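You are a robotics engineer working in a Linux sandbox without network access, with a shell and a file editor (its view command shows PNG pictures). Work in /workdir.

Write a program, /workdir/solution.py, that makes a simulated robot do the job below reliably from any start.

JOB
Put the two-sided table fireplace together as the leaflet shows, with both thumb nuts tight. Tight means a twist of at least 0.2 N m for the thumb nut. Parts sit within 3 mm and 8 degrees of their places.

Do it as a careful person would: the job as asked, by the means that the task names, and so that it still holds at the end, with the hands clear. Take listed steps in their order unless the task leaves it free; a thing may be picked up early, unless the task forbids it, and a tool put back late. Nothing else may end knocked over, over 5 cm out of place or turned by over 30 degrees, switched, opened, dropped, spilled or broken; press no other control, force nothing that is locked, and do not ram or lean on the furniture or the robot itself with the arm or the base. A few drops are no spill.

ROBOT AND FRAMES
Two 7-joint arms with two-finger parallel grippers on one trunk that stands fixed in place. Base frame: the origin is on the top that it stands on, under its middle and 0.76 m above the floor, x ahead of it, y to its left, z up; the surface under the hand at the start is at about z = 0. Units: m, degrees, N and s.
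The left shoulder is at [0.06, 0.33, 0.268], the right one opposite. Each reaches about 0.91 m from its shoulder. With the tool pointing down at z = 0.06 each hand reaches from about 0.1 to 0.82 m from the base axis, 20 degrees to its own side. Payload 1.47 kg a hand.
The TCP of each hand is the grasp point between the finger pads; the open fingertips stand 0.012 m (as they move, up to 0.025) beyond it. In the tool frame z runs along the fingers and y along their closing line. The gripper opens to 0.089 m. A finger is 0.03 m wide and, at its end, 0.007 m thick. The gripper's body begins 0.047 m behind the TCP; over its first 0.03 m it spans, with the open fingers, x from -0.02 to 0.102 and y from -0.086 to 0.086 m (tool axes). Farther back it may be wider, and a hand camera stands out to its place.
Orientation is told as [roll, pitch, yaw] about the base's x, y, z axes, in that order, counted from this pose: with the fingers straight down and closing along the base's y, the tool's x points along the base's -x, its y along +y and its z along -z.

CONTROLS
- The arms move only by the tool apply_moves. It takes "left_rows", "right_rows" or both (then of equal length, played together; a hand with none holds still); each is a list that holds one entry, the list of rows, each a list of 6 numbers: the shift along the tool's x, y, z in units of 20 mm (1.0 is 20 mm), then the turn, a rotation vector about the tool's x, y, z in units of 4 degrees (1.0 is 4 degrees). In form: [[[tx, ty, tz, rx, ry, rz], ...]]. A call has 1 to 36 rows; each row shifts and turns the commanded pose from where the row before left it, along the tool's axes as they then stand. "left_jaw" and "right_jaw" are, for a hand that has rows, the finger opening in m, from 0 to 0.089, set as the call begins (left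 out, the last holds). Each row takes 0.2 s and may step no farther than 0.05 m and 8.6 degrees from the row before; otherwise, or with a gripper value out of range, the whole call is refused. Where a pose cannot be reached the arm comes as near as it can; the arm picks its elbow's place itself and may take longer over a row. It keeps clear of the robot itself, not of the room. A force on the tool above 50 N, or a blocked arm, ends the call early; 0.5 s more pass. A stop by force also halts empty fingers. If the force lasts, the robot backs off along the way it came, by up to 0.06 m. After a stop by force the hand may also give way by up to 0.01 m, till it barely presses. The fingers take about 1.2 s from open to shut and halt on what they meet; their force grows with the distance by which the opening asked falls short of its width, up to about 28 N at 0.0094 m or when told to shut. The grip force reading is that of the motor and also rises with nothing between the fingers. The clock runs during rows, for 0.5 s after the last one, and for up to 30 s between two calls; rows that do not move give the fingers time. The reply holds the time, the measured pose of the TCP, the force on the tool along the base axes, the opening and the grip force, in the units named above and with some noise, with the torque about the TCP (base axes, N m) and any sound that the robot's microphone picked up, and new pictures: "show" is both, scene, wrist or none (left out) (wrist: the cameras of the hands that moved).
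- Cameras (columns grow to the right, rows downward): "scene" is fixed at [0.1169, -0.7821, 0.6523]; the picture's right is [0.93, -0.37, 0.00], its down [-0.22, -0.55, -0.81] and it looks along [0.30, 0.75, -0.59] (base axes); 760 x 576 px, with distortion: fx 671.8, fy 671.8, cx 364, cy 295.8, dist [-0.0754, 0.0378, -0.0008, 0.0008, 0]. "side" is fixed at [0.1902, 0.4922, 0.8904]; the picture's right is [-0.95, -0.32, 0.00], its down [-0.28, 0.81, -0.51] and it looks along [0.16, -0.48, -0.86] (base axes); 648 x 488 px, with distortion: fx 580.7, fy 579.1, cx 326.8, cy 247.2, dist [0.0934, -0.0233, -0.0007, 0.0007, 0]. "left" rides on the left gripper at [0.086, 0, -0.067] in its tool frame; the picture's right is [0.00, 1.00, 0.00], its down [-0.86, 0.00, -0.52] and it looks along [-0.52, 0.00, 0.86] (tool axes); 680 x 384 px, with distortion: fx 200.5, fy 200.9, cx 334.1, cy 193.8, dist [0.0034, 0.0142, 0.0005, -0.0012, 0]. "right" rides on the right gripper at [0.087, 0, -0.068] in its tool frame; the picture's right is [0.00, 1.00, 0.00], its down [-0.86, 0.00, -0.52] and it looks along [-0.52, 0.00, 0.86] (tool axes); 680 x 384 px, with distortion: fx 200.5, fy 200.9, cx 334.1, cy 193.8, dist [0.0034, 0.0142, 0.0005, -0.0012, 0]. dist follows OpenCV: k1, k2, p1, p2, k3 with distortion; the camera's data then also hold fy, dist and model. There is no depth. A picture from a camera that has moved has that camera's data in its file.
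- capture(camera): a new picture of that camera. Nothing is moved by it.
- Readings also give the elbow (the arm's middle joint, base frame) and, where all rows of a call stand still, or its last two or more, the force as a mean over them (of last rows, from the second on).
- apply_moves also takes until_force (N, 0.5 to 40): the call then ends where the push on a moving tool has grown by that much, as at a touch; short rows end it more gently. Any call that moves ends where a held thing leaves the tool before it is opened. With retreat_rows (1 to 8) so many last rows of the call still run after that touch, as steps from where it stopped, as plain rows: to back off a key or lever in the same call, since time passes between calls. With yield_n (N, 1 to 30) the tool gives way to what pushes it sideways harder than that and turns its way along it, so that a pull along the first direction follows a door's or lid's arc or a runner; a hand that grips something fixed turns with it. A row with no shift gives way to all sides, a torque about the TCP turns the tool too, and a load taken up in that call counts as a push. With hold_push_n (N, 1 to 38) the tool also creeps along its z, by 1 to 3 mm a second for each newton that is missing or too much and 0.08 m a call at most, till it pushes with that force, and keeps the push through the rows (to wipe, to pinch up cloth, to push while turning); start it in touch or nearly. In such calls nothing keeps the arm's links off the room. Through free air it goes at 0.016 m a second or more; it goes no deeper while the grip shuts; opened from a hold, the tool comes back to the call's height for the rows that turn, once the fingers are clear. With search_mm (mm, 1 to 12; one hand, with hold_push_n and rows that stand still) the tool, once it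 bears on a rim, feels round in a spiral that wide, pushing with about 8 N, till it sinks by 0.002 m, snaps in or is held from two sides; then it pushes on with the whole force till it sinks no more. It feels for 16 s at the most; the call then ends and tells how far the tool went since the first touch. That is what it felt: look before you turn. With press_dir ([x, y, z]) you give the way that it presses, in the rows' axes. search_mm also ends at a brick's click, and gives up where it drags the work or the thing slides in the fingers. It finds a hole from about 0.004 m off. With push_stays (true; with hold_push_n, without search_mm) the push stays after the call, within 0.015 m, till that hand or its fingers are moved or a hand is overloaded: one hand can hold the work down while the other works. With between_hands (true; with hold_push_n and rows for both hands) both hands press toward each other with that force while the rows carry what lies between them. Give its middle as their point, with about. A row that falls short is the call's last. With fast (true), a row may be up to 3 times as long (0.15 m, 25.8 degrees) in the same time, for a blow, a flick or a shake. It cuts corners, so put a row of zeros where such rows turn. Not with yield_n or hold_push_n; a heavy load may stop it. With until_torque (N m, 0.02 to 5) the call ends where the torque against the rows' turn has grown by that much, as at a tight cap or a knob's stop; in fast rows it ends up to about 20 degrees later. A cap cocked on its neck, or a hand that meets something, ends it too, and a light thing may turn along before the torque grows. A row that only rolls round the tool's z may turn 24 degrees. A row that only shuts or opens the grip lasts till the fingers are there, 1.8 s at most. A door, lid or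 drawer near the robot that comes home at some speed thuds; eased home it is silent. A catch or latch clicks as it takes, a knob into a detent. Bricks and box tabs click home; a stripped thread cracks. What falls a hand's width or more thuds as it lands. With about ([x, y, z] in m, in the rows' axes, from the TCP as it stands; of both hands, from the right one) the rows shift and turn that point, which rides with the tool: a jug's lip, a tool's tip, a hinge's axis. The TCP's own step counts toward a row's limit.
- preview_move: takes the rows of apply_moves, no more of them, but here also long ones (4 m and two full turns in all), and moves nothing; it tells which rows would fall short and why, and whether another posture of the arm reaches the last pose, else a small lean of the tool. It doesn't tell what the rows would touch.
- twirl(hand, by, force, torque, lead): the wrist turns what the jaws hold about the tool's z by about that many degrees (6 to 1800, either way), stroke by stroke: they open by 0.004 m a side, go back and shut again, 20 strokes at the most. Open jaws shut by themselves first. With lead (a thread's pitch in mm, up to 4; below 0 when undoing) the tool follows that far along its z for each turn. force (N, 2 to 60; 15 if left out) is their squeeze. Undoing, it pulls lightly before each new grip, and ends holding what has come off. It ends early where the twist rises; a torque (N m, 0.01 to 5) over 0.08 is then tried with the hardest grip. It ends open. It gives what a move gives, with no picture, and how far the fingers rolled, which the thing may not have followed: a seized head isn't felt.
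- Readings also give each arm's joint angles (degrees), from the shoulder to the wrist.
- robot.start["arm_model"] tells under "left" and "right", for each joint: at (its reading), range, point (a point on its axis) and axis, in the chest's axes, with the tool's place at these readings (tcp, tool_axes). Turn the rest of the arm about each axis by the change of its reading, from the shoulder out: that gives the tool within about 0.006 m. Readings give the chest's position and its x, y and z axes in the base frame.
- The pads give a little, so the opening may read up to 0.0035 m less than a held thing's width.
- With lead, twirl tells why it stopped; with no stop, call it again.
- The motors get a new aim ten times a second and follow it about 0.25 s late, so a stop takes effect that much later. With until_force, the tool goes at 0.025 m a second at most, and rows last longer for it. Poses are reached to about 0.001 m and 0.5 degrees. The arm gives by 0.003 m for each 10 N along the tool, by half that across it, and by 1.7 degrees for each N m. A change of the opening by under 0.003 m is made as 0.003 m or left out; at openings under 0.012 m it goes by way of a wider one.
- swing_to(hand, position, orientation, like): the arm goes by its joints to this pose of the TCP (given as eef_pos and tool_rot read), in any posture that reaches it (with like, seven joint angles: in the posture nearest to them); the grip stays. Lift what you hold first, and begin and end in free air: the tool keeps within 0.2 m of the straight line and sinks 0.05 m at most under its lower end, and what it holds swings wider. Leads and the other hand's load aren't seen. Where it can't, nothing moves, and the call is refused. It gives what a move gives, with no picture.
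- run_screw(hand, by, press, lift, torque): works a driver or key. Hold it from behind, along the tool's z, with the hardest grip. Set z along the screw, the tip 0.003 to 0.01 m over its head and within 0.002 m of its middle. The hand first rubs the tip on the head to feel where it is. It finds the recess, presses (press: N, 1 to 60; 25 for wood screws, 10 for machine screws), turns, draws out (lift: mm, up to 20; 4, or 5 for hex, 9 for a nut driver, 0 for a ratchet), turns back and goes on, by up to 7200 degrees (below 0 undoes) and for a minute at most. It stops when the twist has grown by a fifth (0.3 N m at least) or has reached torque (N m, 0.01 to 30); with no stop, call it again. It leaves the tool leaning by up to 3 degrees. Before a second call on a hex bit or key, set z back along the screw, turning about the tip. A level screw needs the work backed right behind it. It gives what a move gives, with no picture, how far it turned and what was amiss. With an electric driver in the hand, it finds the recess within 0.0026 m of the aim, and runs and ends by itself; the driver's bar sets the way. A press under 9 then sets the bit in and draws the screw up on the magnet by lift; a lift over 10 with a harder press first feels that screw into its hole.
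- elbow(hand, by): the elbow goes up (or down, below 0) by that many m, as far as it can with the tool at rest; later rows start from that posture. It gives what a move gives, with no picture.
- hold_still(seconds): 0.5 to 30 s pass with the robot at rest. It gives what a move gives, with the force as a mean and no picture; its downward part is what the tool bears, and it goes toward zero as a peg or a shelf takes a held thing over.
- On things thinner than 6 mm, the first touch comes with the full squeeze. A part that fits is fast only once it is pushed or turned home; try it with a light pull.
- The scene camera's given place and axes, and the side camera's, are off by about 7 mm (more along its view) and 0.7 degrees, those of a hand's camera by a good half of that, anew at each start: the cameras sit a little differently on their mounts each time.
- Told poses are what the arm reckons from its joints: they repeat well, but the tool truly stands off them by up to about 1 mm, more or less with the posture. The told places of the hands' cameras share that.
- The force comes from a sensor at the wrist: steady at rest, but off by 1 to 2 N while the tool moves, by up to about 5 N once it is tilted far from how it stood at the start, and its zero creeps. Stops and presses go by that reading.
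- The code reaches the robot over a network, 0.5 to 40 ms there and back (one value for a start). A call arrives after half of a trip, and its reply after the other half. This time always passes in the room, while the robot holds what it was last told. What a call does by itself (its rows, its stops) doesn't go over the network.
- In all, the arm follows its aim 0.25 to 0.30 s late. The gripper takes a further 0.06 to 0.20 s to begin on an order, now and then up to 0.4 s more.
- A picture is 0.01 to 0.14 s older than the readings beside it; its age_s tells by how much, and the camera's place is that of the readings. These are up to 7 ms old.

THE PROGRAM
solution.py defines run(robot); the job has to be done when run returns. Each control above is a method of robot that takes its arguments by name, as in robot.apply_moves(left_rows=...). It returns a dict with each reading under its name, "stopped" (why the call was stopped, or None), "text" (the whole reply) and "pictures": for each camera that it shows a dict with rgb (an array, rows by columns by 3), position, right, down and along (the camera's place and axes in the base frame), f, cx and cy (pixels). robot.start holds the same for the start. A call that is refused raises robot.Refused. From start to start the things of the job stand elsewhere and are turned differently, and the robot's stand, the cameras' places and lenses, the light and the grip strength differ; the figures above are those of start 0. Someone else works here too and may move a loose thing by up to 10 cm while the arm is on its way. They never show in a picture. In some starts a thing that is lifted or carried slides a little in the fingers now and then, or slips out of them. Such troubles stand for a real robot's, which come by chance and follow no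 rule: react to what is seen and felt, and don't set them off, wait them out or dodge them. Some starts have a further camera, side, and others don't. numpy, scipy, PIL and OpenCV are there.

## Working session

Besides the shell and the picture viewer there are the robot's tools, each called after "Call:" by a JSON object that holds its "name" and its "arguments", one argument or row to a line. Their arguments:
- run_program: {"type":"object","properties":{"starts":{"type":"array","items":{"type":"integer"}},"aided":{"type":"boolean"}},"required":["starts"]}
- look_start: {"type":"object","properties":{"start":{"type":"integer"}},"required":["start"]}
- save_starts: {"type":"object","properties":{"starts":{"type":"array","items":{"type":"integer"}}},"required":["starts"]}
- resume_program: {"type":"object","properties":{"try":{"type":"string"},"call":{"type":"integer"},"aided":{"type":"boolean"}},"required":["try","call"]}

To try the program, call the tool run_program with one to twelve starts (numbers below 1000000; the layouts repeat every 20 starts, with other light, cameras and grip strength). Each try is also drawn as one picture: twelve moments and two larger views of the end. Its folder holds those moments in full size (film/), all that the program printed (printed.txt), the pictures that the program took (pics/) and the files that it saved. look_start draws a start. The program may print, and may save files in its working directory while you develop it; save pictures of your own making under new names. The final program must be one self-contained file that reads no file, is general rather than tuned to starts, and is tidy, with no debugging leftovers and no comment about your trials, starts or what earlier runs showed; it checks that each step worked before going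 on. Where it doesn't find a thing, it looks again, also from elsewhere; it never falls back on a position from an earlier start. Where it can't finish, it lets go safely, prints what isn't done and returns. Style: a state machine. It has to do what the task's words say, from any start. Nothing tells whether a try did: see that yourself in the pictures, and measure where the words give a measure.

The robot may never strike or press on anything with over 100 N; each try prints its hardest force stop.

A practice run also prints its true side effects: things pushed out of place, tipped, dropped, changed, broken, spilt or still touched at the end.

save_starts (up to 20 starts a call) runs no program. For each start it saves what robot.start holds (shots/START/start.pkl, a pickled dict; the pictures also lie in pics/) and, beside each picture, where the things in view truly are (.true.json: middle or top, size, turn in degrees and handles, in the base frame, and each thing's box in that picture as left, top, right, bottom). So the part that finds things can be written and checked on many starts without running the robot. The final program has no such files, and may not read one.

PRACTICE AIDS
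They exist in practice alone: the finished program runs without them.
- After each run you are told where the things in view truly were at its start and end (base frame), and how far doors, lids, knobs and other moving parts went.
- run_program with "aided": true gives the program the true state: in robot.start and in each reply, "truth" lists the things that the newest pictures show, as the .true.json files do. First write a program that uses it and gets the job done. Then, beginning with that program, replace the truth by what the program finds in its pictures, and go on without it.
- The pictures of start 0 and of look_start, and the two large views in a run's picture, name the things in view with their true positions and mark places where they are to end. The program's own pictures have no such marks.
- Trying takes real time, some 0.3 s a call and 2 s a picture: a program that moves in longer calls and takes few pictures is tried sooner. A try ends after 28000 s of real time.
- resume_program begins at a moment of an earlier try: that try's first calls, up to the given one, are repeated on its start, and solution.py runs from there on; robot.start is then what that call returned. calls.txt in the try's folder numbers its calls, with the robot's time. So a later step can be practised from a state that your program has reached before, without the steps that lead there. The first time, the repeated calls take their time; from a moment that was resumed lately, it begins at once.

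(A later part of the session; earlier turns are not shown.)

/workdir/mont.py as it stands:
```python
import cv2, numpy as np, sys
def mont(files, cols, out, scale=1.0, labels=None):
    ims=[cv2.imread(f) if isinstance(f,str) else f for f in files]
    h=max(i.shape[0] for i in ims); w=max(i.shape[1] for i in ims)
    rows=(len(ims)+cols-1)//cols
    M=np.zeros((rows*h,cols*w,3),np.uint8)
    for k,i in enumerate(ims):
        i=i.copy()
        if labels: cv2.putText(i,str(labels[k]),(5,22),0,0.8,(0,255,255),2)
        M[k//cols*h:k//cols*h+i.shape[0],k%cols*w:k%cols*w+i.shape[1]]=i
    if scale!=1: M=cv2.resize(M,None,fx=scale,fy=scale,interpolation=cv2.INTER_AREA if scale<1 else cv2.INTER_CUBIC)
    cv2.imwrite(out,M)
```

```bash
cd /workdir && cat src/d_arm.py src/e_plan.py
```

```text
# ---------------------------------------------------------------------------------------------
# Moving
# ---------------------------------------------------------------------------------------------

FULL_OPEN = 0.089
UPPER_ARM, FOREARM, WRIST_OFFSET, WRIST_DROP = 0.2977, 0.3512, 0.076, 0.2468


class Trouble(Exception):
    """A step did not work as planned."""


def hand_down(x, y, z, yaw):
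    return pose((x, y, z), (0, 0, yaw)) @ DOWN


class Arm:
    """One arm with its gripper and camera. The aim is the pose that it was last told to take."""

    def __init__(self, robot, name):
        self.robot, self.name = robot, name
        self.side = 1 if name == "left" else -1
        self.reading = robot.start
        self.aim = self.tool
        self.optics = Optics()
        model = robot.start["arm_model"][name]
        chest = np.eye(4)
        chest[:3, :3], chest[:3, 3] = np.transpose(robot.start["chest axes"]), robot.start["chest position"]
        self.rest, self.limits = np.array(model["at"]), np.array(model["range"])
        self.points = apply(chest, model["point"])
        self.axes = unit(np.array(model["axis"]) @ chest[:3, :3].T)
        self.home = np.eye(4)
        self.home[:3, :3], self.home[:3, 3] = np.transpose(model["tool_axes"]), model["tcp"]
        self.home = chest @ self.home

    def read(self, key):
        return np.array(self.reading[f"{self.name}_{key}"])

    @property
    def tool(self):
        turned = Rotation.from_euler("xyz", self.read("tool_rot"), degrees=True)
        return pose(self.read("eef_pos"), turned.as_rotvec(degrees=True)) @ DOWN

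    @property
    def opening(self):
        return float(self.read("grip_width"))

    def forward(self, joints):
        """The tool's pose, and a point on each joint's axis with that axis."""
        frame, points, axes = np.eye(4), [], []
        for point, axis, angle in zip(self.points, self.axes, joints - self.rest):
            points.append(apply(frame, point))
            axes.append(frame[:3, :3] @ axis)
            frame = frame @ pose(point, axis * angle) @ pose(-point)
        return frame @ self.home, np.array(points), np.array(axes)

    def posture(self, tool):
        """The joints that reach a pose with the elbow straight up and room to spare, or None."""
        wrist = tool[:3, 3] - WRIST_DROP * tool[:3, 2] - self.points[0]
        out, up = np.hypot(*wrist[:2]) - WRIST_OFFSET, wrist[2]
        stretch = np.hypot(out, up)
        if out < 0.1 or not 0.13 < stretch < UPPER_ARM + FOREARM - 0.015:
            return None
        upper, fore = (np.degrees(np.arctan2(out, up) + sign * np.arccos((a * a + stretch ** 2 - b * b) / (2 * a * stretch)))
                       for sign, a, b in ((-1, UPPER_ARM, FOREARM), (1, FOREARM, UPPER_ARM)))
        bearing = np.degrees(np.arctan2(wrist[1], wrist[0]))
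        roll = (self.side * (yaw_of(tool @ DOWN) - bearing)) % 360 - 180
        joints = np.array([-self.side * bearing, upper - 10.2, 0, fore - upper + 23, 0, 167.2 - fore, roll])
        for _ in range(12):
            reached, points, axes = self.forward(joints)
            miss = np.concatenate([tool[:3, 3] - reached[:3, 3], np.radians(rotvec_of(tool @ inv(reached)))])
            if np.abs(miss).max() < 5e-4:
                joints[6] = wrap(joints[6])
                spare = np.minimum(joints - self.limits[:, 0], self.limits[:, 1] - joints)
                return joints if (spare > (5, 5, 5, 2.5, 5, 5, 6)).all() and joints[5] > 8 else None
            change = np.hstack([np.cross(axes, reached[:3, 3] - points), axes]).T * (np.arange(7) != 2)
            joints = joints + np.clip(np.degrees(np.linalg.lstsq(change, miss, rcond=None)[0]), -20, 20)
        return None

    def reaches(self, tool):
        """Whether the hand can take a pose, and come to it from above."""
        return self.posture(tool) is not None and self.posture(at_height(tool, max(tool[2, 3], 0.3))) is not None

    def call(self, control, **arguments):
        try:
            self.reading = getattr(self.robot, control)(**arguments)
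        except self.robot.Refused as refusal:
            raise Trouble(f"the {self.name} arm refused a move: {refusal}") from refusal
        return self.reading.get("stopped")

    def arrived(self, stopped):
        if stopped or distance(self.tool, self.aim) > 0.004:
            self.aim = self.tool
            raise Trouble(f"the {self.name} hand did not get where it was sent ({stopped})")

    def swing(self, tool):
        """Go through free air by the joints, ending with the elbow up."""
        joints = self.posture(tool)
        if joints is None:
            raise Trouble(f"a pose is out of the {self.name} arm's reach")
        angles = Rotation.from_matrix((tool @ DOWN)[:3, :3]).as_euler("xyz", degrees=True)
        stopped = self.call("swing_to", hand=self.name, position=tool[:3, 3].tolist(), orientation=angles.tolist(),
                            like=joints.tolist())
        self.aim = tool
        self.arrived(stopped)

    def send(self, goals, step=0.04, jaw=None, still=0, **options):
        """Play straight rows through the goals in one call; returns why it stopped early, or None."""
        rows, start = [], self.aim
        for goal in goals:
            way, spin = goal[:3, 3] - start[:3, 3], rotvec_of(inv(start) @ goal)
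            count = int(max(1, np.ceil(np.linalg.norm(way) / step), np.ceil(np.linalg.norm(spin) / 8)))
            for i in range(count):
                axes = (start @ pose(rotvec=spin * i / count))[:3, :3]
                rows.append([*(way @ axes / count / 0.02), *(spin / count / 4)])
            start = goal
        options[f"{self.name}_rows"] = [np.round(rows + [[0] * 6] * still, 6).tolist()]
        if jaw is not None:
            options[f"{self.name}_jaw"] = float(np.clip(jaw, 0, FULL_OPEN))
        stopped = self.call("apply_moves", **options)
        self.aim = start
        return stopped

    def move(self, *goals, **options):
        self.arrived(self.send(goals, **options))

    def feel(self, goal, force, step=0.004):
        """Move in a straight line until something resists; tells whether it did."""
        start = self.aim
        way = goal[:3, 3] - start[:3, 3]
        stopped = self.send([goal], max(step, np.linalg.norm(way) / 35), until_force=force)
        if stopped:
            done = (self.tool[:3, 3] - start[:3, 3]) @ way / (way @ way)
            self.aim = pose((done - 1) * way) @ goal
        return bool(stopped)

    def ease(self, goal):
        """Move near other things, slowly enough to stop at an unforeseen touch."""
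        if self.feel(goal, 4):
            raise Trouble(f"the {self.name} hand met something on its way")

    def grip(self, opening):
        self.move(self.aim, jaw=opening)

    def rise(self, z, **options):
        if self.aim[2, 3] < z - 0.002:
            self.move(at_height(self.aim, z), **options)

    def travel(self, tool, height):
        """Go up to a safe height, across, and down to a pose."""
        self.rise(height)
        above = at_height(tool, max(height, tool[2, 3]))
        self.swing(above)
        if above[2, 3] > tool[2, 3]:
            self.ease(tool)

    def view(self, picture):
        return View(picture, self.tool, self.opening, self.optics)

    def look(self):
        return self.view(self.robot.capture(camera=self.name)["pictures"][self.name])


# ---------------------------------------------------------------------------------------------
# The leaflet's steps, and how to take hold of their parts
# ---------------------------------------------------------------------------------------------

Step = namedtuple("Step", "kind base place entry")
Grasp = namedtuple("Grasp", "hold take width cost")
Plan = namedtuple("Plan", "arm part grasp spin opening")


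def leaflet():
    """Each step's part, the thing it goes on, its pose on that thing, and the height at which it enters."""
    steps = [Step("burner", "plinth", shift(z=POCKET_FLOOR), PLINTH_TOP),
             Step("brown log", "burner", shift(z=BURNER_TOP), PIN_TOP),
             Step("white log", "burner", shift(z=BURNER_TOP + LOG_HEIGHT), PIN_TOP)]
    for level, stone in enumerate(("sandstone block", "slate block", "sandstone block")):
        height = PLINTH_TOP + level * BLOCK_HEIGHT
        steps += [Step(stone, "plinth", pose((x, 0, height), (0, 0, 90)), STUD_TOP) for x in (POST_X, -POST_X)]
    steps += [Step("glass pane", "plinth", shift(y=y, z=SLOT_FLOOR), PLINTH_TOP) for y in (SLOT_Y, -SLOT_Y)]
    hood = PLINTH_TOP + 3 * BLOCK_HEIGHT
    steps.append(Step("hood", "plinth", shift(z=hood), STUD_TOP))
    return steps + [Step("thumb nut", "plinth", shift(x=x, z=hood + HOOD_PLATE), STUD_TOP) for x in (POST_X, -POST_X)]


def grasps(width, yaws, tips, offset=0.0, tilt=0, roll=0, cost=0):
    """Tool poses in a part's frame, by the fingertips' height and offset and the hand's tilt.

    A roll leans the hand sideways for the taking alone: the squeeze then sets the part square to the pads.
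    """
    hand = DOWN @ shift(z=-tip_depth(width))
    spots = [turn(z=yaw) @ pose((offset, 0, tips), (0, tilt, 0)) for yaw in yaws]
    return [Grasp(spot @ hand, spot @ turn(x=roll) @ hand, width, cost) for spot in spots]


ALONG, ACROSS, ANY = (0, 180), (90, 270), range(0, 360, 20)
BLOCK_GRASPS = (grasps(0.04, ALONG, 0.018) + grasps(0.04, ALONG, 0.018, 0.012, cost=1)
                + grasps(0.04, ALONG, 0.014, 0.016, 15, cost=2) + grasps(0.056, ACROSS, 0.018, cost=1)
                + grasps(0.056, ACROSS, 0.018, 0.008, cost=2) + grasps(0.056, ACROSS, 0.014, 0.016, 15, cost=5))
LOG_GRASPS = (grasps(0.02, ALONG, 0.005, 0.024) + grasps(0.02, ALONG, 0.006, 0.012, 8, cost=1)
              + grasps(0.02, ALONG, 0.006, -0.016, 6, cost=2))
GRASPS = {
    "burner": grasps(0.034, ALONG, 0.02, 0.024),
    "brown log": LOG_GRASPS,
    "white log": LOG_GRASPS,
    "sandstone block": BLOCK_GRASPS,
    "slate block": BLOCK_GRASPS,
    "glass pane": grasps(0.006, ALONG, PANE_HEIGHT - 0.014),
    "hood": grasps(0.036, ACROSS, 0.032) + grasps(0.036, ALONG, 0.032, cost=2),
    "thumb nut": (grasps(0.026, ANY, 0.006) + grasps(0.026, ANY, 0.006, roll=8, cost=2)
                  + grasps(0.026, ANY, 0.006, roll=-8, cost=2)),
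}
RELEASE_GAP = 0.008


def clearance(tool, opening, points):
    """The least distance from the hand to some points as it comes straight down to a pose, up to a centimetre."""
    boxes, least = hand_boxes(opening), 0.01
    boxes = np.where((boxes[:, 1, 2] < -0.02)[:, None, None], boxes + np.outer((-0.004, 0.004), Y), boxes)
    bounds = np.array([[boxes[:, 0].min(0), boxes[:, 1].max(0)]])
    for height in np.arange(0, 0.16, 0.03):
        local = apply(inv(shift(z=height) @ tool), points)
        near = local[((local > bounds[0, 0] - least) & (local < bounds[0, 1] + least)).all(1)]
        if len(near):
            least = min(least, box_gap(near, boxes).min())
    return least


def tightness(gap):
    return np.inf if gap < 0.0005 else 12 * max(0.0, 1 - gap / 0.006) ** 2


def plans(arms, parts, target, things, middle):
    """Every workable way to bring one of the parts to the target, with its cost."""
    kind = parts[0].kind
    spins = (0, 180) if SHAPES[kind].period else range(0, 360, 40)
    everything = np.vstack([thing.solid for thing in things])
    for arm, grasp in itertools.product(arms, GRASPS[kind]):
        places = []
        for spin in spins:
            tool = target @ turn(z=spin) @ grasp.hold
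            cost = tightness(clearance(tool, grasp.width + RELEASE_GAP, everything))
            if cost < np.inf and arm.reaches(tool):
                places.append((cost + abs(arm.posture(tool)[6]) / 180, spin))
        for part in parts if places else ():
            tool = part.pose @ grasp.take
            if not arm.reaches(tool):
                continue
            around = np.vstack([thing.solid for thing in things if thing is not part])
            tight, gap = min((tightness(min(clearance(tool, grasp.width + gap, around), gap / 2)), gap)
                             for gap in (0.008, 0.012, 0.016))
            outward = tool[:3, 0] @ unit(tool[:3, 3] - middle)
            across = arm.side * (tool[1, 3] - middle[1]) < 0
            cost = grasp.cost + tight + 2 * max(outward, 0) + 3 * across + min(places)[0]
            if cost < np.inf:
                yield cost, Plan(arm, part, grasp, min(places)[1], grasp.width + gap)
```

```bash
cd /workdir && cat src/f_job.py src/g_run.py x_rec.py x_probe.py dl.py
```

```text
# ---------------------------------------------------------------------------------------------
# The job
# ---------------------------------------------------------------------------------------------

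# Where a hand looks from: its camera's place ahead of and to its own side of the plinth, its height and yaw.
PLINTH_VIEWS = ((-0.06, -0.05, 0.21, 10), (0.0, -0.1, 0.3, 90), (0.07, 0.07, 0.21, 180))
TRAY_VIEWS = ((-0.04, 0.15, 0.26, 90), (0.08, 0.26, 0.26, 180))
CAMERA_X = 0.086
IN_HAND = (0.002, 0.001, 0.0005, 0.05, 0.1, 0.5)
NEAR = (0.003, 0.003, 0.001, 0.05, 0.05, 1.0)


class Job:
    """The state machine. Each state is a method that returns the next one."""

    def __init__(self, robot):
        self.robot = robot
        self.arms = [Arm(robot, "left"), Arm(robot, "right")]
        self.steps = leaflet()
        self.plinth = None
        self.loose, self.placed, self.racks = [], [], []
        self.plan = self.hold = None
        self.parked = set()

    def run(self):
        state = self.find_plinth
        while state:
            state = state()

    # What is known

    @property
    def things(self):
        return [self.plinth] + self.placed + self.loose + self.racks

    @property
    def scenery(self):
        """The things that may hide others."""
        return [self.plinth] + self.placed + self.loose

    @property
    def step(self):
        return self.steps[len(self.placed)]

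    @property
    def base(self):
        return next(thing for thing in self.scenery if thing.kind == self.step.base)

    @property
    def target(self):
        return self.base.pose @ self.step.place

    @property
    def ceiling(self):
        """A height that is clear of everything on the table."""
        held = self.plan.part if self.hold is not None else None
        return max(thing.solid[:, 2].max() for thing in self.things if thing is not held) + 0.025

    def missing(self):
        return Counter(step.kind for step in self.steps) - Counter(thing.kind for thing in self.placed + self.loose)

    # Getting about

    def park(self, arm):
        """Take a hand up and out to its own side."""
        if arm.name not in self.parked:
            bearing = np.arcsin(np.clip((arm.side * self.plinth.pose[1, 3] + 0.2) / 0.33, 0, 0.8))
            x, y = arm.points[0, :2] + 0.33 * np.array([np.cos(bearing), arm.side * np.sin(bearing)])
            arm.travel(hand_down(x, y, 0.42, 90 * arm.side), 0.3)
            self.parked.add(arm.name)

    def use(self, arm):
        self.park(next(other for other in self.arms if other is not arm))
        self.parked.discard(arm.name)

    def tour(self, arm, stations):
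        self.use(arm)
        views = []
        for ahead, aside, z, yaw in stations:
            eye = self.plinth.pose[:2, 3] + (ahead, arm.side * aside)
            tool = hand_down(*eye, max(z, self.ceiling + 0.025), arm.side * yaw) @ shift(x=-CAMERA_X)
            arm.travel(tool, self.ceiling + 0.025)
            views.append(arm.look())
        return views

    # States

    def find_plinth(self):
        found = []
        for arm in self.arms:
            view = arm.view(self.robot.start["pictures"][arm.name])
            found.append(spot_plinth(view, candidates(view, "plinth", 0, 3)))
        frame = upright(max(found, key=lambda guess: guess[0])[1].pose, 0)
        self.plinth = Thing("plinth", frame @ turn(z=180 * (frame[0, 1] < 0)))
        return self.survey

    def survey(self):
        found = []
        for arm in self.arms:
            if not calibrate(self.tour(arm, PLINTH_VIEWS), self.plinth):
                raise Trouble("the plinth is not seen clearly")
            views = self.tour(arm, TRAY_VIEWS)
            for kind, count in self.missing().items():
                found += guesses(kind, views, self.scenery, count + 3)
        self.loose += pick_out(found, self.missing(), self.scenery)
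        self.racks = [Thing("rack", thing.pose) for thing in self.loose if thing.kind == "glass pane"]
        return self.choose

    def choose(self):
        if len(self.placed) == len(self.steps):
            return self.finish
        parts = [thing for thing in self.loose if thing.kind == self.step.kind]
        options = list(plans(self.arms, parts, self.target, self.things, self.plinth.pose[:3, 3]))
        self.plan = min(options, key=lambda option: option[0])[1]
        return self.approach

    def approach(self):
        """Look at the part from above and from close by, with the fingers opened for it."""
        arm, part, grasp, _, opening = self.plan
        self.use(arm)
        arm.travel(at_height(part.pose @ grasp.take, self.ceiling + 0.025), self.ceiling + 0.025)
        views = [arm.look()]
        nudge(part, views[0], self.scenery, 0.006, swing=3)
        fit(part, views, self.scenery, NEAR)
        top = part.solid[:, 2].max()
        take = part.pose @ grasp.take
        arm.move(at_height(take, arm.aim[2, 3]), jaw=opening)
        arm.ease(at_height(take, top + 0.012 + tip_depth(opening)))
        views.append(arm.look())
        fit(part, views, self.scenery, NEAR)
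        return self.grasp

    def grasp(self):
        arm, part, grasp, _, opening = self.plan
        take = part.pose @ grasp.take
        arm.move(at_height(take, arm.aim[2, 3]))
        arm.feel(at_height(arm.aim, take[2, 3]), 3)
        arm.grip(0)
        if abs(arm.opening - grasp.width + 0.001) > 0.003:
            raise Trouble(f"the fingers did not close on the {part.kind}")
        self.hold = shift(z=arm.tool[2, 3] - take[2, 3]) @ grasp.hold
        return self.carry

    def see_held(self, views):
        """Measure where the part sits in the hand."""
        arm, part = self.plan.arm, self.plan.part
        part.pose = arm.tool @ inv(self.hold)
        axes = np.abs(self.hold[:3, :3])
        nudge(part, views[-1], (), 0.002)
        fit(part, views[-1:], (), np.concatenate([axes @ IN_HAND[:3], axes @ IN_HAND[3:]]))
        self.hold = inv(part.pose) @ arm.tool

    def goal(self):
        return self.target @ turn(z=self.plan.spin) @ self.hold

    def carry(self):
        arm, part = self.plan.arm, self.plan.part
        height = self.ceiling + self.hold[2, 3]
        arm.move(shift(z=0.02) @ arm.aim, step=0.01)
        arm.rise(height)
        goal = self.goal()
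        back = pose(-0.06 * unit(goal[:3, 0] * (1, 1, 0))) @ at_height(goal, height)
        views = []
        arm.travel(back, height)
        views.append(arm.look())
        self.see_held(views)
        nudge(self.base, views[0], self.scenery, 0.004, swing=1)
        fit(self.base, views, self.scenery, NEAR)
        goal = self.goal()
        arm.move(at_height(goal, height), step=0.02)
        arm.ease(shift(z=self.step.entry - self.step.place[2, 3] + 0.008) @ goal)
        views.append(arm.look())
        self.see_held(views)
        fit(self.base, views, self.scenery, NEAR)
        return self.insert

    def insert(self):
        arm = self.plan.arm
        goal = self.goal()
        arm.move(shift(z=self.step.entry - self.step.place[2, 3] + 0.003) @ goal)
        arm.feel(at_height(arm.aim, goal[2, 3] - 0.012), 4)
        if arm.tool[2, 3] - goal[2, 3] > 0.004:
            raise Trouble("the part did not go in")
        return self.release

    def release(self):
        arm, part, grasp = self.plan[:3]
        part.pose = arm.tool @ inv(self.hold)
        arm.grip(grasp.width + RELEASE_GAP)
        self.hold = None
        self.loose.remove(part)
        self.placed.append(part)
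        arm.move(shift(z=0.03) @ arm.aim, step=0.01)
        arm.rise(self.ceiling + 0.025)
        return self.choose

    def finish(self):
        for arm in self.arms:
            self.park(arm)


def run(robot):
    Job(robot).run()


# ---- dev recorder
import pickle, time, traceback
class Rec:
    def __init__(s,robot): s.r=robot; s.start=robot.start; s.Refused=robot.Refused; s.log=[]; s.job=None; s.state=''; s.n=0
    def __getattr__(s,name):
        def call(**a):
            r=getattr(s.r,name)(**a); s.n+=1; j=s.job
            e=dict(n=s.n,call=name,args=a,state=s.state,step=len(j.placed),reply={k:v for k,v in r.items() if k!='arm_model'})
            if name=='capture':
                arm=[x for x in j.arms if x.name==a['camera']][0]
                e.update(hand=arm.name,tool=arm.tool,opening=arm.opening,mount=arm.optics.mount,grey=arm.optics.grey,hold=j.hold,part=j.plan and j.plan.part.kind,things=[(t.kind,t.pose) for t in j.scenery if t])
            s.log.append(e); return r
        return call
def mm(T): return np.round(T[:3,3]*1000,1).tolist()+np.round(rotvec_of(T),1).tolist()
def snapshot(j):
    d={k:v for k,v in j.__dict__.items() if k not in('robot','arms','steps','plan')}
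    def enc(v):
        if isinstance(v,Thing): return ('T',v.kind,v.pose)
        if isinstance(v,list): return [enc(x) for x in v]
        return v
    return dict(d={k:enc(v) for k,v in d.items()},arms=[(a.optics.mount,a.optics.grey,a.aim) for a in j.arms])
def restore(j,path,n):
    S=pickle.load(open(path,'rb'))[n]
    def dec(v):
        if isinstance(v,tuple) and len(v)==3 and isinstance(v[0],str) and v[0]=='T': return Thing(v[1],v[2])
        if isinstance(v,list): return [dec(x) for x in v]
        return v
    for k,v in S['d'].items(): setattr(j,k,dec(v))
    for a,(m,g,aim) in zip(j.arms,S['arms']): a.optics.mount,a.optics.grey,a.aim=m,g,aim
def drive(robot,cls,resume=None):
    rec=Rec(robot); snaps={}
    if resume:
        rec.start=dict(pickle.load(open('/workdir/shots/0/start.pkl','rb')),**robot.start) if 'arm_model' not in robot.start else robot.start
    j=cls(rec); rec.job=j; state=j.find_plinth
    if resume: restore(j,f'/workdir/runs/{resume[0]}/snaps.pkl',resume[1]); state=j.choose; rec.n=resume[1]
    try:
        while state:
            rec.state=state.__name__
            if rec.state=='choose': snaps[rec.n]=snapshot(j); print(f'[{rec.n}]',end='')
            state=state()
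    except Exception: print(traceback.format_exc()[-500:])
    pickle.dump(rec.log,open('log.pkl','wb')); pickle.dump(snaps,open('snaps.pkl','wb'))
class Probe(Job):
    def insert(s):
        a=s.plan.arm; goal=s.goal(); rise=s.step.entry-s.step.place[2,3]; nut=s.step.kind=='thumb nut'
        h0=s.hold; ang=len(s.placed)*2.4; off=shift(*(.0015*np.array([np.cos(ang),np.sin(ang)])))
        a.move(off@shift(z=rise+.003)@goal); top=a.aim
        a.feel(at_height(a.aim,goal[2,3]-.012),4)
        rel=lambda: np.round((a.tool[:3,3]-goal[:3,3])*1e3,1).tolist()
        line=f'{s.step.kind[:9]} {a.name[0]} {rel()}'
        inn=lambda: a.tool[2,3]-goal[2,3]<(.006 if not nut else rise+.002)
        if not inn():
            t0=a.reading['t']; a.call('apply_moves',**{a.name+'_rows':[[[0]*6]*2]},hold_push_n=5,search_mm=3,press_dir=(-a.tool[2,:3]).tolist()); a.aim=a.tool
            line+=f" S {a.reading['t']-t0:.0f}s {rel()} F{a.read('ft_force').tolist()} {a.reading['stopped']} "+str({k:v for k,v in a.reading.items() if not k.startswith(('left','right','chest','t','pic','stopped'))})
            a.move(shift(z=.001)@a.aim); a.feel(at_height(a.aim,goal[2,3]-.012),4); line+=f' {rel()}'
        for k,(dx,dy) in enumerate([(r*np.cos(t),r*np.sin(t)) for r in(.0004,.001,.0015,.002) for t in np.arange(6)*np.pi/3+r*1e3]):
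            if inn(): break
            a.move(at_height(a.aim,a.aim[2,3]+.003)); a.move(shift(dx,dy)@at_height(goal,a.aim[2,3])); a.feel(at_height(a.aim,goal[2,3]-.012),4); line+='.'
        else: print(line); raise Trouble('no')
        if nut:
            print(line,rel()); s.steps=s.steps[:len(s.placed)+1]; return s.release
        a.move(shift(z=.002)@a.aim); mid=a.aim; res=[]
        for ax in (0,1):
            d=unit(goal[:3,ax]*(1,1,0)); e=[]
            for sg in(1,-1,1,-1):
                a.feel(pose(sg*d*.004)@mid,1.2,step=.0003); e.append((a.tool[:3,3]-goal[:3,3])@d*1e3)
            res.append((d,np.mean(e),np.mean(e[::2])-np.mean(e[1::2]))); mid=pose(d*(np.mean(e)/1e3-(mid[:3,3]-goal[:3,3])@d))@mid; a.move(mid)
        a.feel(at_height(a.aim,goal[2,3]-.012),3)
        s.robot.log.append(dict(call='truth',n=s.robot.n,step=len(s.placed),state='',goal=goal,spin=s.plan.spin,grasp=s.plan.grasp.hold,true=goal[:3,3]+sum(d*m/1e3 for d,m,w in res)+Z*(a.tool[2,3]-goal[2,3])))
        print(line,'centre',[round(float(m),1) for d,m,w in res],'play',[round(float(w),1) for d,m,w in res],'z',rel()[2])
        return s.release
def run(robot): drive(robot,Probe)
"""dev: load src + overlay helpers"""
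import glob,pickle,time,json,sys
for _f in sorted(glob.glob('/workdir/src/[a-w]_*.py')): exec(compile(open(_f).read(),_f,'exec'))
from mont import mont
np.set_printoptions(precision=2,suppress=True,linewidth=200)
def tool_of(r,h):
    T=np.eye(4);T[:3,:3]=Rotation.from_euler('xyz',r[h+'_tool_rot'],degrees=True).as_matrix();T=T@DOWN;T[:3,3]=r[h+'_eef_pos'];return T
def view_of(r,h,mount): return View(r['pictures'][h],tool_of(r,h),r[h+'_grip_width'],mount)
def draw(view,things,k=2,others=None,crop=None,gain=1.0):
    im=cv2.resize(np.clip(view.rgb[:,:,::-1]*gain,0,255).astype('u1'),None,fx=k,fy=k,interpolation=cv2.INTER_CUBIC);px=[]
    for t in things:
        m=view.match(t,things if others is None else others,1.5);ok=m.found*np.exp(-(view.misses(t,m)/1.2)**2)
        for u,o in zip(view.project(apply(t.pose,m.point)),ok):
            px.append(u);cv2.circle(im,tuple(int(x) for x in np.round(((u+.5)*k-.5)*8)),8,(0,255,0) if o>.4 else (0,0,255),-1,cv2.LINE_AA,3)
    if crop and px:
        c=np.clip(((np.min(px,0)+np.max(px,0))/2*k).astype(int),crop//2,np.array(im.shape[1::-1])-crop//2);im=im[c[1]-crop//2:c[1]+crop//2,c[0]-crop//2:c[0]+crop//2]
    return im
def show(T): return np.round(T[:3,3]*1000,1).tolist()+np.round(Rotation.from_matrix(T[:3,:3]).as_euler('xyz',degrees=True),2).tolist()
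NAMES={'fireplace plinth':'plinth','fireplace hood':'hood'}
def true_things(T):
    out=[]
    for t in T:
        k=NAMES.get(t['name'],t['name'])
        if k in SHAPES: out.append(Thing(k,pose((*t['centre'][:2],t['foot_top_z'][0]),(0,0,t['yaw']+90*('block' in k)))))
    return out
def load(run):
    L=pickle.load(open(f'/workdir/runs/{run}/log.pkl','rb')); C=[]
    for e in L:
        if e['call']=='capture':
            o=Optics(); o.mount,o.grey=e['mount'],e['grey']
            e['view']=View(e['reply']['pictures'][e['hand']],e['tool'],e['opening'],o)
            e['T']=[Thing(k,p) for k,p in e['things']]; C.append(e)
    return L,C
def zoom(view,things,others,box,k=4,gain=1.3):
    im=draw(view,things,k,others,None,gain); return im[box[1]*k:box[3]*k,box[0]*k:box[2]*k]
```

View /workdir/start0/pics/000_scene.png

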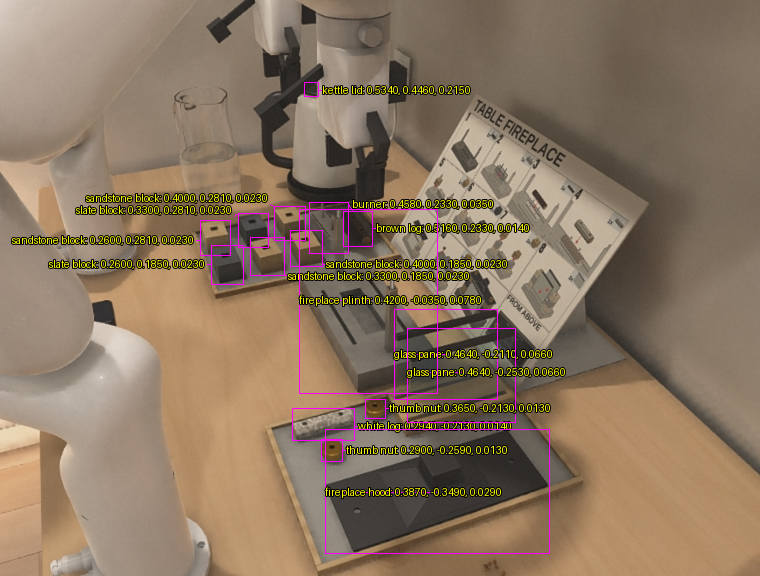

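```bash
cd /workdir && cat t7.py t9.py t12.py o1.py o2.py mont.py truth.py; ls runs runs/*008* runs/007_start0 | head -80; ls v
```

```text
exec(open('dl.py').read())
from truth import truth
PL={0:(.42,-.035)}
class R: pass
for s in range(20):
    R.start=pickle.load(open(f'shots/{s}/start.pkl','rb')); arms=[Arm(R,n) for n in('left','right')]
    TT=[t for t in true_things(truth(s)) if t.kind!='plinth']
    best=[]
    for a in arms:
        v=a.view(R.start['pictures'][a.name])
        for p in candidates(v,'plinth',0,3):
            t=Thing('plinth',p);fit(t,[v],(),FREE,(5,4,3,2,2));best.append((merit(t,[v]),p))
    best.sort(key=lambda b:-b[0]); p=best[0][1]
    P=Thing('plinth',pose((round((p[0,3]-.02)/.05)*.05+.02,round((p[1,3]-.015)/.05)*.05+.015,0),(0,0,-90))); PL[s]=P.pose
    racks=[Thing('rack',t.pose) for t in TT if t.kind=='glass pane']
    loose=list(TT); done=[]; line=f'{s} {best[0][0]:.2f}/{best[2][0]:.2f} {P.pose[:2,3]} '; t0=time.time()
    for st in leaflet():
        base=P if st.base=='plinth' else done[0]
        tg=base.pose@st.place
        o=sorted(plans(arms,[t for t in loose if t.kind==st.kind],tg,[P]+loose+done+racks,P.pose[:3,3]),key=lambda x:x[0])
        if not o: line+='NONE '; part=[t for t in loose if t.kind==st.kind][0]
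        else:
            c,pl=o[0]; part=pl.part; line+=f"{pl.arm.name[0]}{c:.0f}{'t' if lean_of(pl.grasp.take@DOWN)>1 else ''}{'w' if pl.grasp.width>.05 else ''} "
        loose.remove(part); part.pose=tg; done.append(part)
    print(line,round(time.time()-t0))
pickle.dump(PL,open('v/plinths.pkl','wb'))
exec(open('dl.py').read())
L,C=load('008_start10'); L7,C7=load('007_start0')
ims=[]
def crop(e,p,h=30,k=8,g=1.2):
    u=e['view'].project(np.array([p]))[0].astype(int); im=np.clip(e['reply']['pictures'][e['hand']]['rgb'][:,:,::-1]*g,0,255).astype('u1')
    return cv2.resize(im[max(u[1]-h,0):u[1]+h,u[0]-h:u[0]+h],None,fx=k,fy=k,interpolation=cv2.INTER_CUBIC)
e=[c for c in C if c['step']==5 and c['state']=='carry'][0]; ims.append(crop(e,apply(e['T'][0].pose,(.1,0,.148))))
e=C[0]; ims.append(crop(e,apply(e['T'][0].pose,(-.1,0,.145)))); e=C[2]; ims.append(crop(e,apply(e['T'][0].pose,(.1,0,.145))))
e=[c for c in C7 if c['step']==12 and c['state']=='carry'][0]; ims.append(crop(e,apply(e['T'][0].pose,(-.1,0,.15)) if 0 else (.42,-.136,.15),g=1.8)); ims.append(crop(e,(e['tool']@inv(e['hold']))[:3,3]+.01*Z,g=1.8))
e=[c for c in C7 if c['step']==12 and c['state']=='approach'][1]; ims.append(crop(e,(.29,-.26,.013)))
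e=[c for c in C7 if c['step']==9 and c['state']=='carry'][0]; b=e['tool']@inv(e['hold']); ims.append(crop(e,min([apply(b,(s*.07,0,.11)) for s in(1,-1)],key=lambda p:np.linalg.norm(p-e['view'].camera[:3,3])),g=1.8))
e=[c for c in C7 if c['step']==11 and c['state']=='carry'][0]; ims.append(crop(e,(.42,-.136,.15)))
mont(ims,4,'v/m.png')
# shape parameter fit on close-ups: python3 t12.py kind
exec(open('dl.py').read())
import re
RUNS=['007_start0','008_start3','008_start10']
D={}
for r in RUNS:
    L,C=load(r)
    for i,e in enumerate(C):
        if e['state'] in('approach','carry') and i and C[i-1]['state']==e['state'] and C[i-1]['step']==e['step']:
            k=e['part']; v=e['view']
            if e['state']=='carry': t=Thing(k,e['tool']@inv(e['hold'])); O=[]
            else:
                t=min([t for t in e['T'] if t.kind==k],key=lambda t:np.linalg.norm((t.pose-e['tool'])[:2,3])); O=[o for o in e['T'] if o is not t]
            D.setdefault(k.split()[-1],[]).append((t,v,O,e['state']))
def score(kind,shapes):
    out=[];zs=[]
    for t,v,O,st in D[kind]:
        u=Thing(t.kind,t.pose); u.shape=shapes[t.kind]
        fit(u,[v],O,(.005,.005,.005,.1,.1,1),(2,1.5))
        m=v.match(u,O,1.5); out.append((m.weight*m.found*np.exp(-(v.misses(u,m)/.7)**2)).sum()/(m.weight.sum()+10))
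        if st=='approach': zs.append(u.pose[2,3]*1e3-5)
    return np.mean(out),np.mean(zs),np.std(zs)
SRC=open('src/b_shapes.py').read()
def build(subs):
    s=SRC
    for a,b in subs: assert a in s,a; s=s.replace(a,b)
    a=s.index('def plinth_shape'); g=dict(globals()); exec(s[a:s.index('class Thing')].replace('"plinth": plinth_shape(),',''),g); return g['SHAPES']
def opt(kind,templ,x,steps,rounds=2):
    f=lambda x: score(kind,build([(a,b.format(*x)) for a,b in templ]))
    best=f(x); print(kind,'start',np.round(best,3))
    for rd in range(rounds):
        for i in range(len(x)):
            for sg in(1,-1):
                moved=False
                while True:
                    y=list(x); y[i]=round(y[i]+sg*steps[i]/(1+(rd>0)),6); sc=f(y)
                    if sc[0]>best[0]+2e-4: x,best,moved=y,sc,True
                    else: break
                if moved: break
    print(kind,[round(v*1e3,2) for v in x],np.round(best,3))
if __name__=='__main__': exec(open(sys.argv[1]).read())
opt('block',[("Shape(BLOCK_HEIGHT)","Shape(BLOCK_HEIGHT,bevel={0})"),("rectangle(0.0067, 0.0067","rectangle({1}, {1}"),("rectangle(0.0279, 0.0199, BLOCK_HEIGHT), BLOCK_HEIGHT","rectangle({2}, {3}, BLOCK_HEIGHT), BLOCK_HEIGHT")],[.0008,.0067,.028,.02],[.0004,.0002,.0002,.0002])
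opt('burner',[("Shape(BURNER_TOP)","Shape(BURNER_TOP,bevel={0})"),("rectangle(0.0464, 0.001, BURNER_TOP, y=side * 0.0136)","rectangle({1}, {2}, BURNER_TOP, y=side * {3})"),("rectangle(0.0549, 0.017,","rectangle(0.055, 0.017,"),("PIN_X, 0.002,","PIN_X, {4},")],[.0008,.0464,.001,.0136,.002],[.0004,.0004,.0002,.0002,.0002])
opt('log',[("Shape(LOG_HEIGHT - 0.003)","Shape(LOG_HEIGHT - 0.003,bevel={0})"),("[(0, 0.01, 0.0045), (0, 0.0055, 0.009), (0, -0.0055, 0.009), (0, -0.01, 0.0045)]","[(0, {1}, {2}), (0, {3}, 0.009), (0, -{3}, 0.009), (0, -{1}, {2})]"),("circle(0.0029,","circle({4},"),("a - half * X, a + half * X","a - half * X, a + half * X"),("a + half * end, b + half * end","a + (half+{5}) * end, b + (half+{5}) * end"),("LOG_HEIGHT, side * PIN_X)","LOG_HEIGHT, side * {6})")],[.0,.01,.0045,.0055,.0029,0,.024],[.0004,.0002,.0006,.0006,.0002,.0003,.0003])
import cv2, numpy as np, sys
def mont(files, cols, out, scale=1.0, labels=None):
    ims=[cv2.imread(f) if isinstance(f,str) else f for f in files]
    h=max(i.shape[0] for i in ims); w=max(i.shape[1] for i in ims)
    rows=(len(ims)+cols-1)//cols
    M=np.zeros((rows*h,cols*w,3),np.uint8)
    for k,i in enumerate(ims):
        i=i.copy()
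        if labels: cv2.putText(i,str(labels[k]),(5,22),0,0.8,(0,255,255),2)
        M[k//cols*h:k//cols*h+i.shape[0],k%cols*w:k%cols*w+i.shape[1]]=i
    if scale!=1: M=cv2.resize(M,None,fx=scale,fy=scale,interpolation=cv2.INTER_AREA if scale<1 else cv2.INTER_CUBIC)
    cv2.imwrite(out,M)
import json,pickle,glob
def truth(i):
    T={}
    for f in glob.glob(f'shots/{i}/pics/*.true.json'):
        for t in json.load(open(f))['things']:
            T[(t['name'],tuple(t['centre']))]=t
    return [T[k] for k in sorted(T)]
runs:
002_start0
003_start0
004_start1
004_start10
004_start11
004_start12
004_start17
004_start5
005_start0
006_start0
007_start0
008_start10
008_start3

runs/007_start0:
calls.txt
film
film.png
log.pkl
pics
printed.txt
snaps.pkl
solution.py

runs/008_start10:
calls.txt
film
film.png
log.pkl
pics
printed.txt
snaps.pkl
solution.py

runs/008_start3:
calls.txt
film
film.png
log.pkl
pics
printed.txt
snaps.pkl
solution.py
V.pkl
a.png
b.png
c.png
m.png
mounts.pkl
o1.txt
plinths.pkl
s1.png
s10.png
s11.png
s12.png
s17.png
s5.png
```

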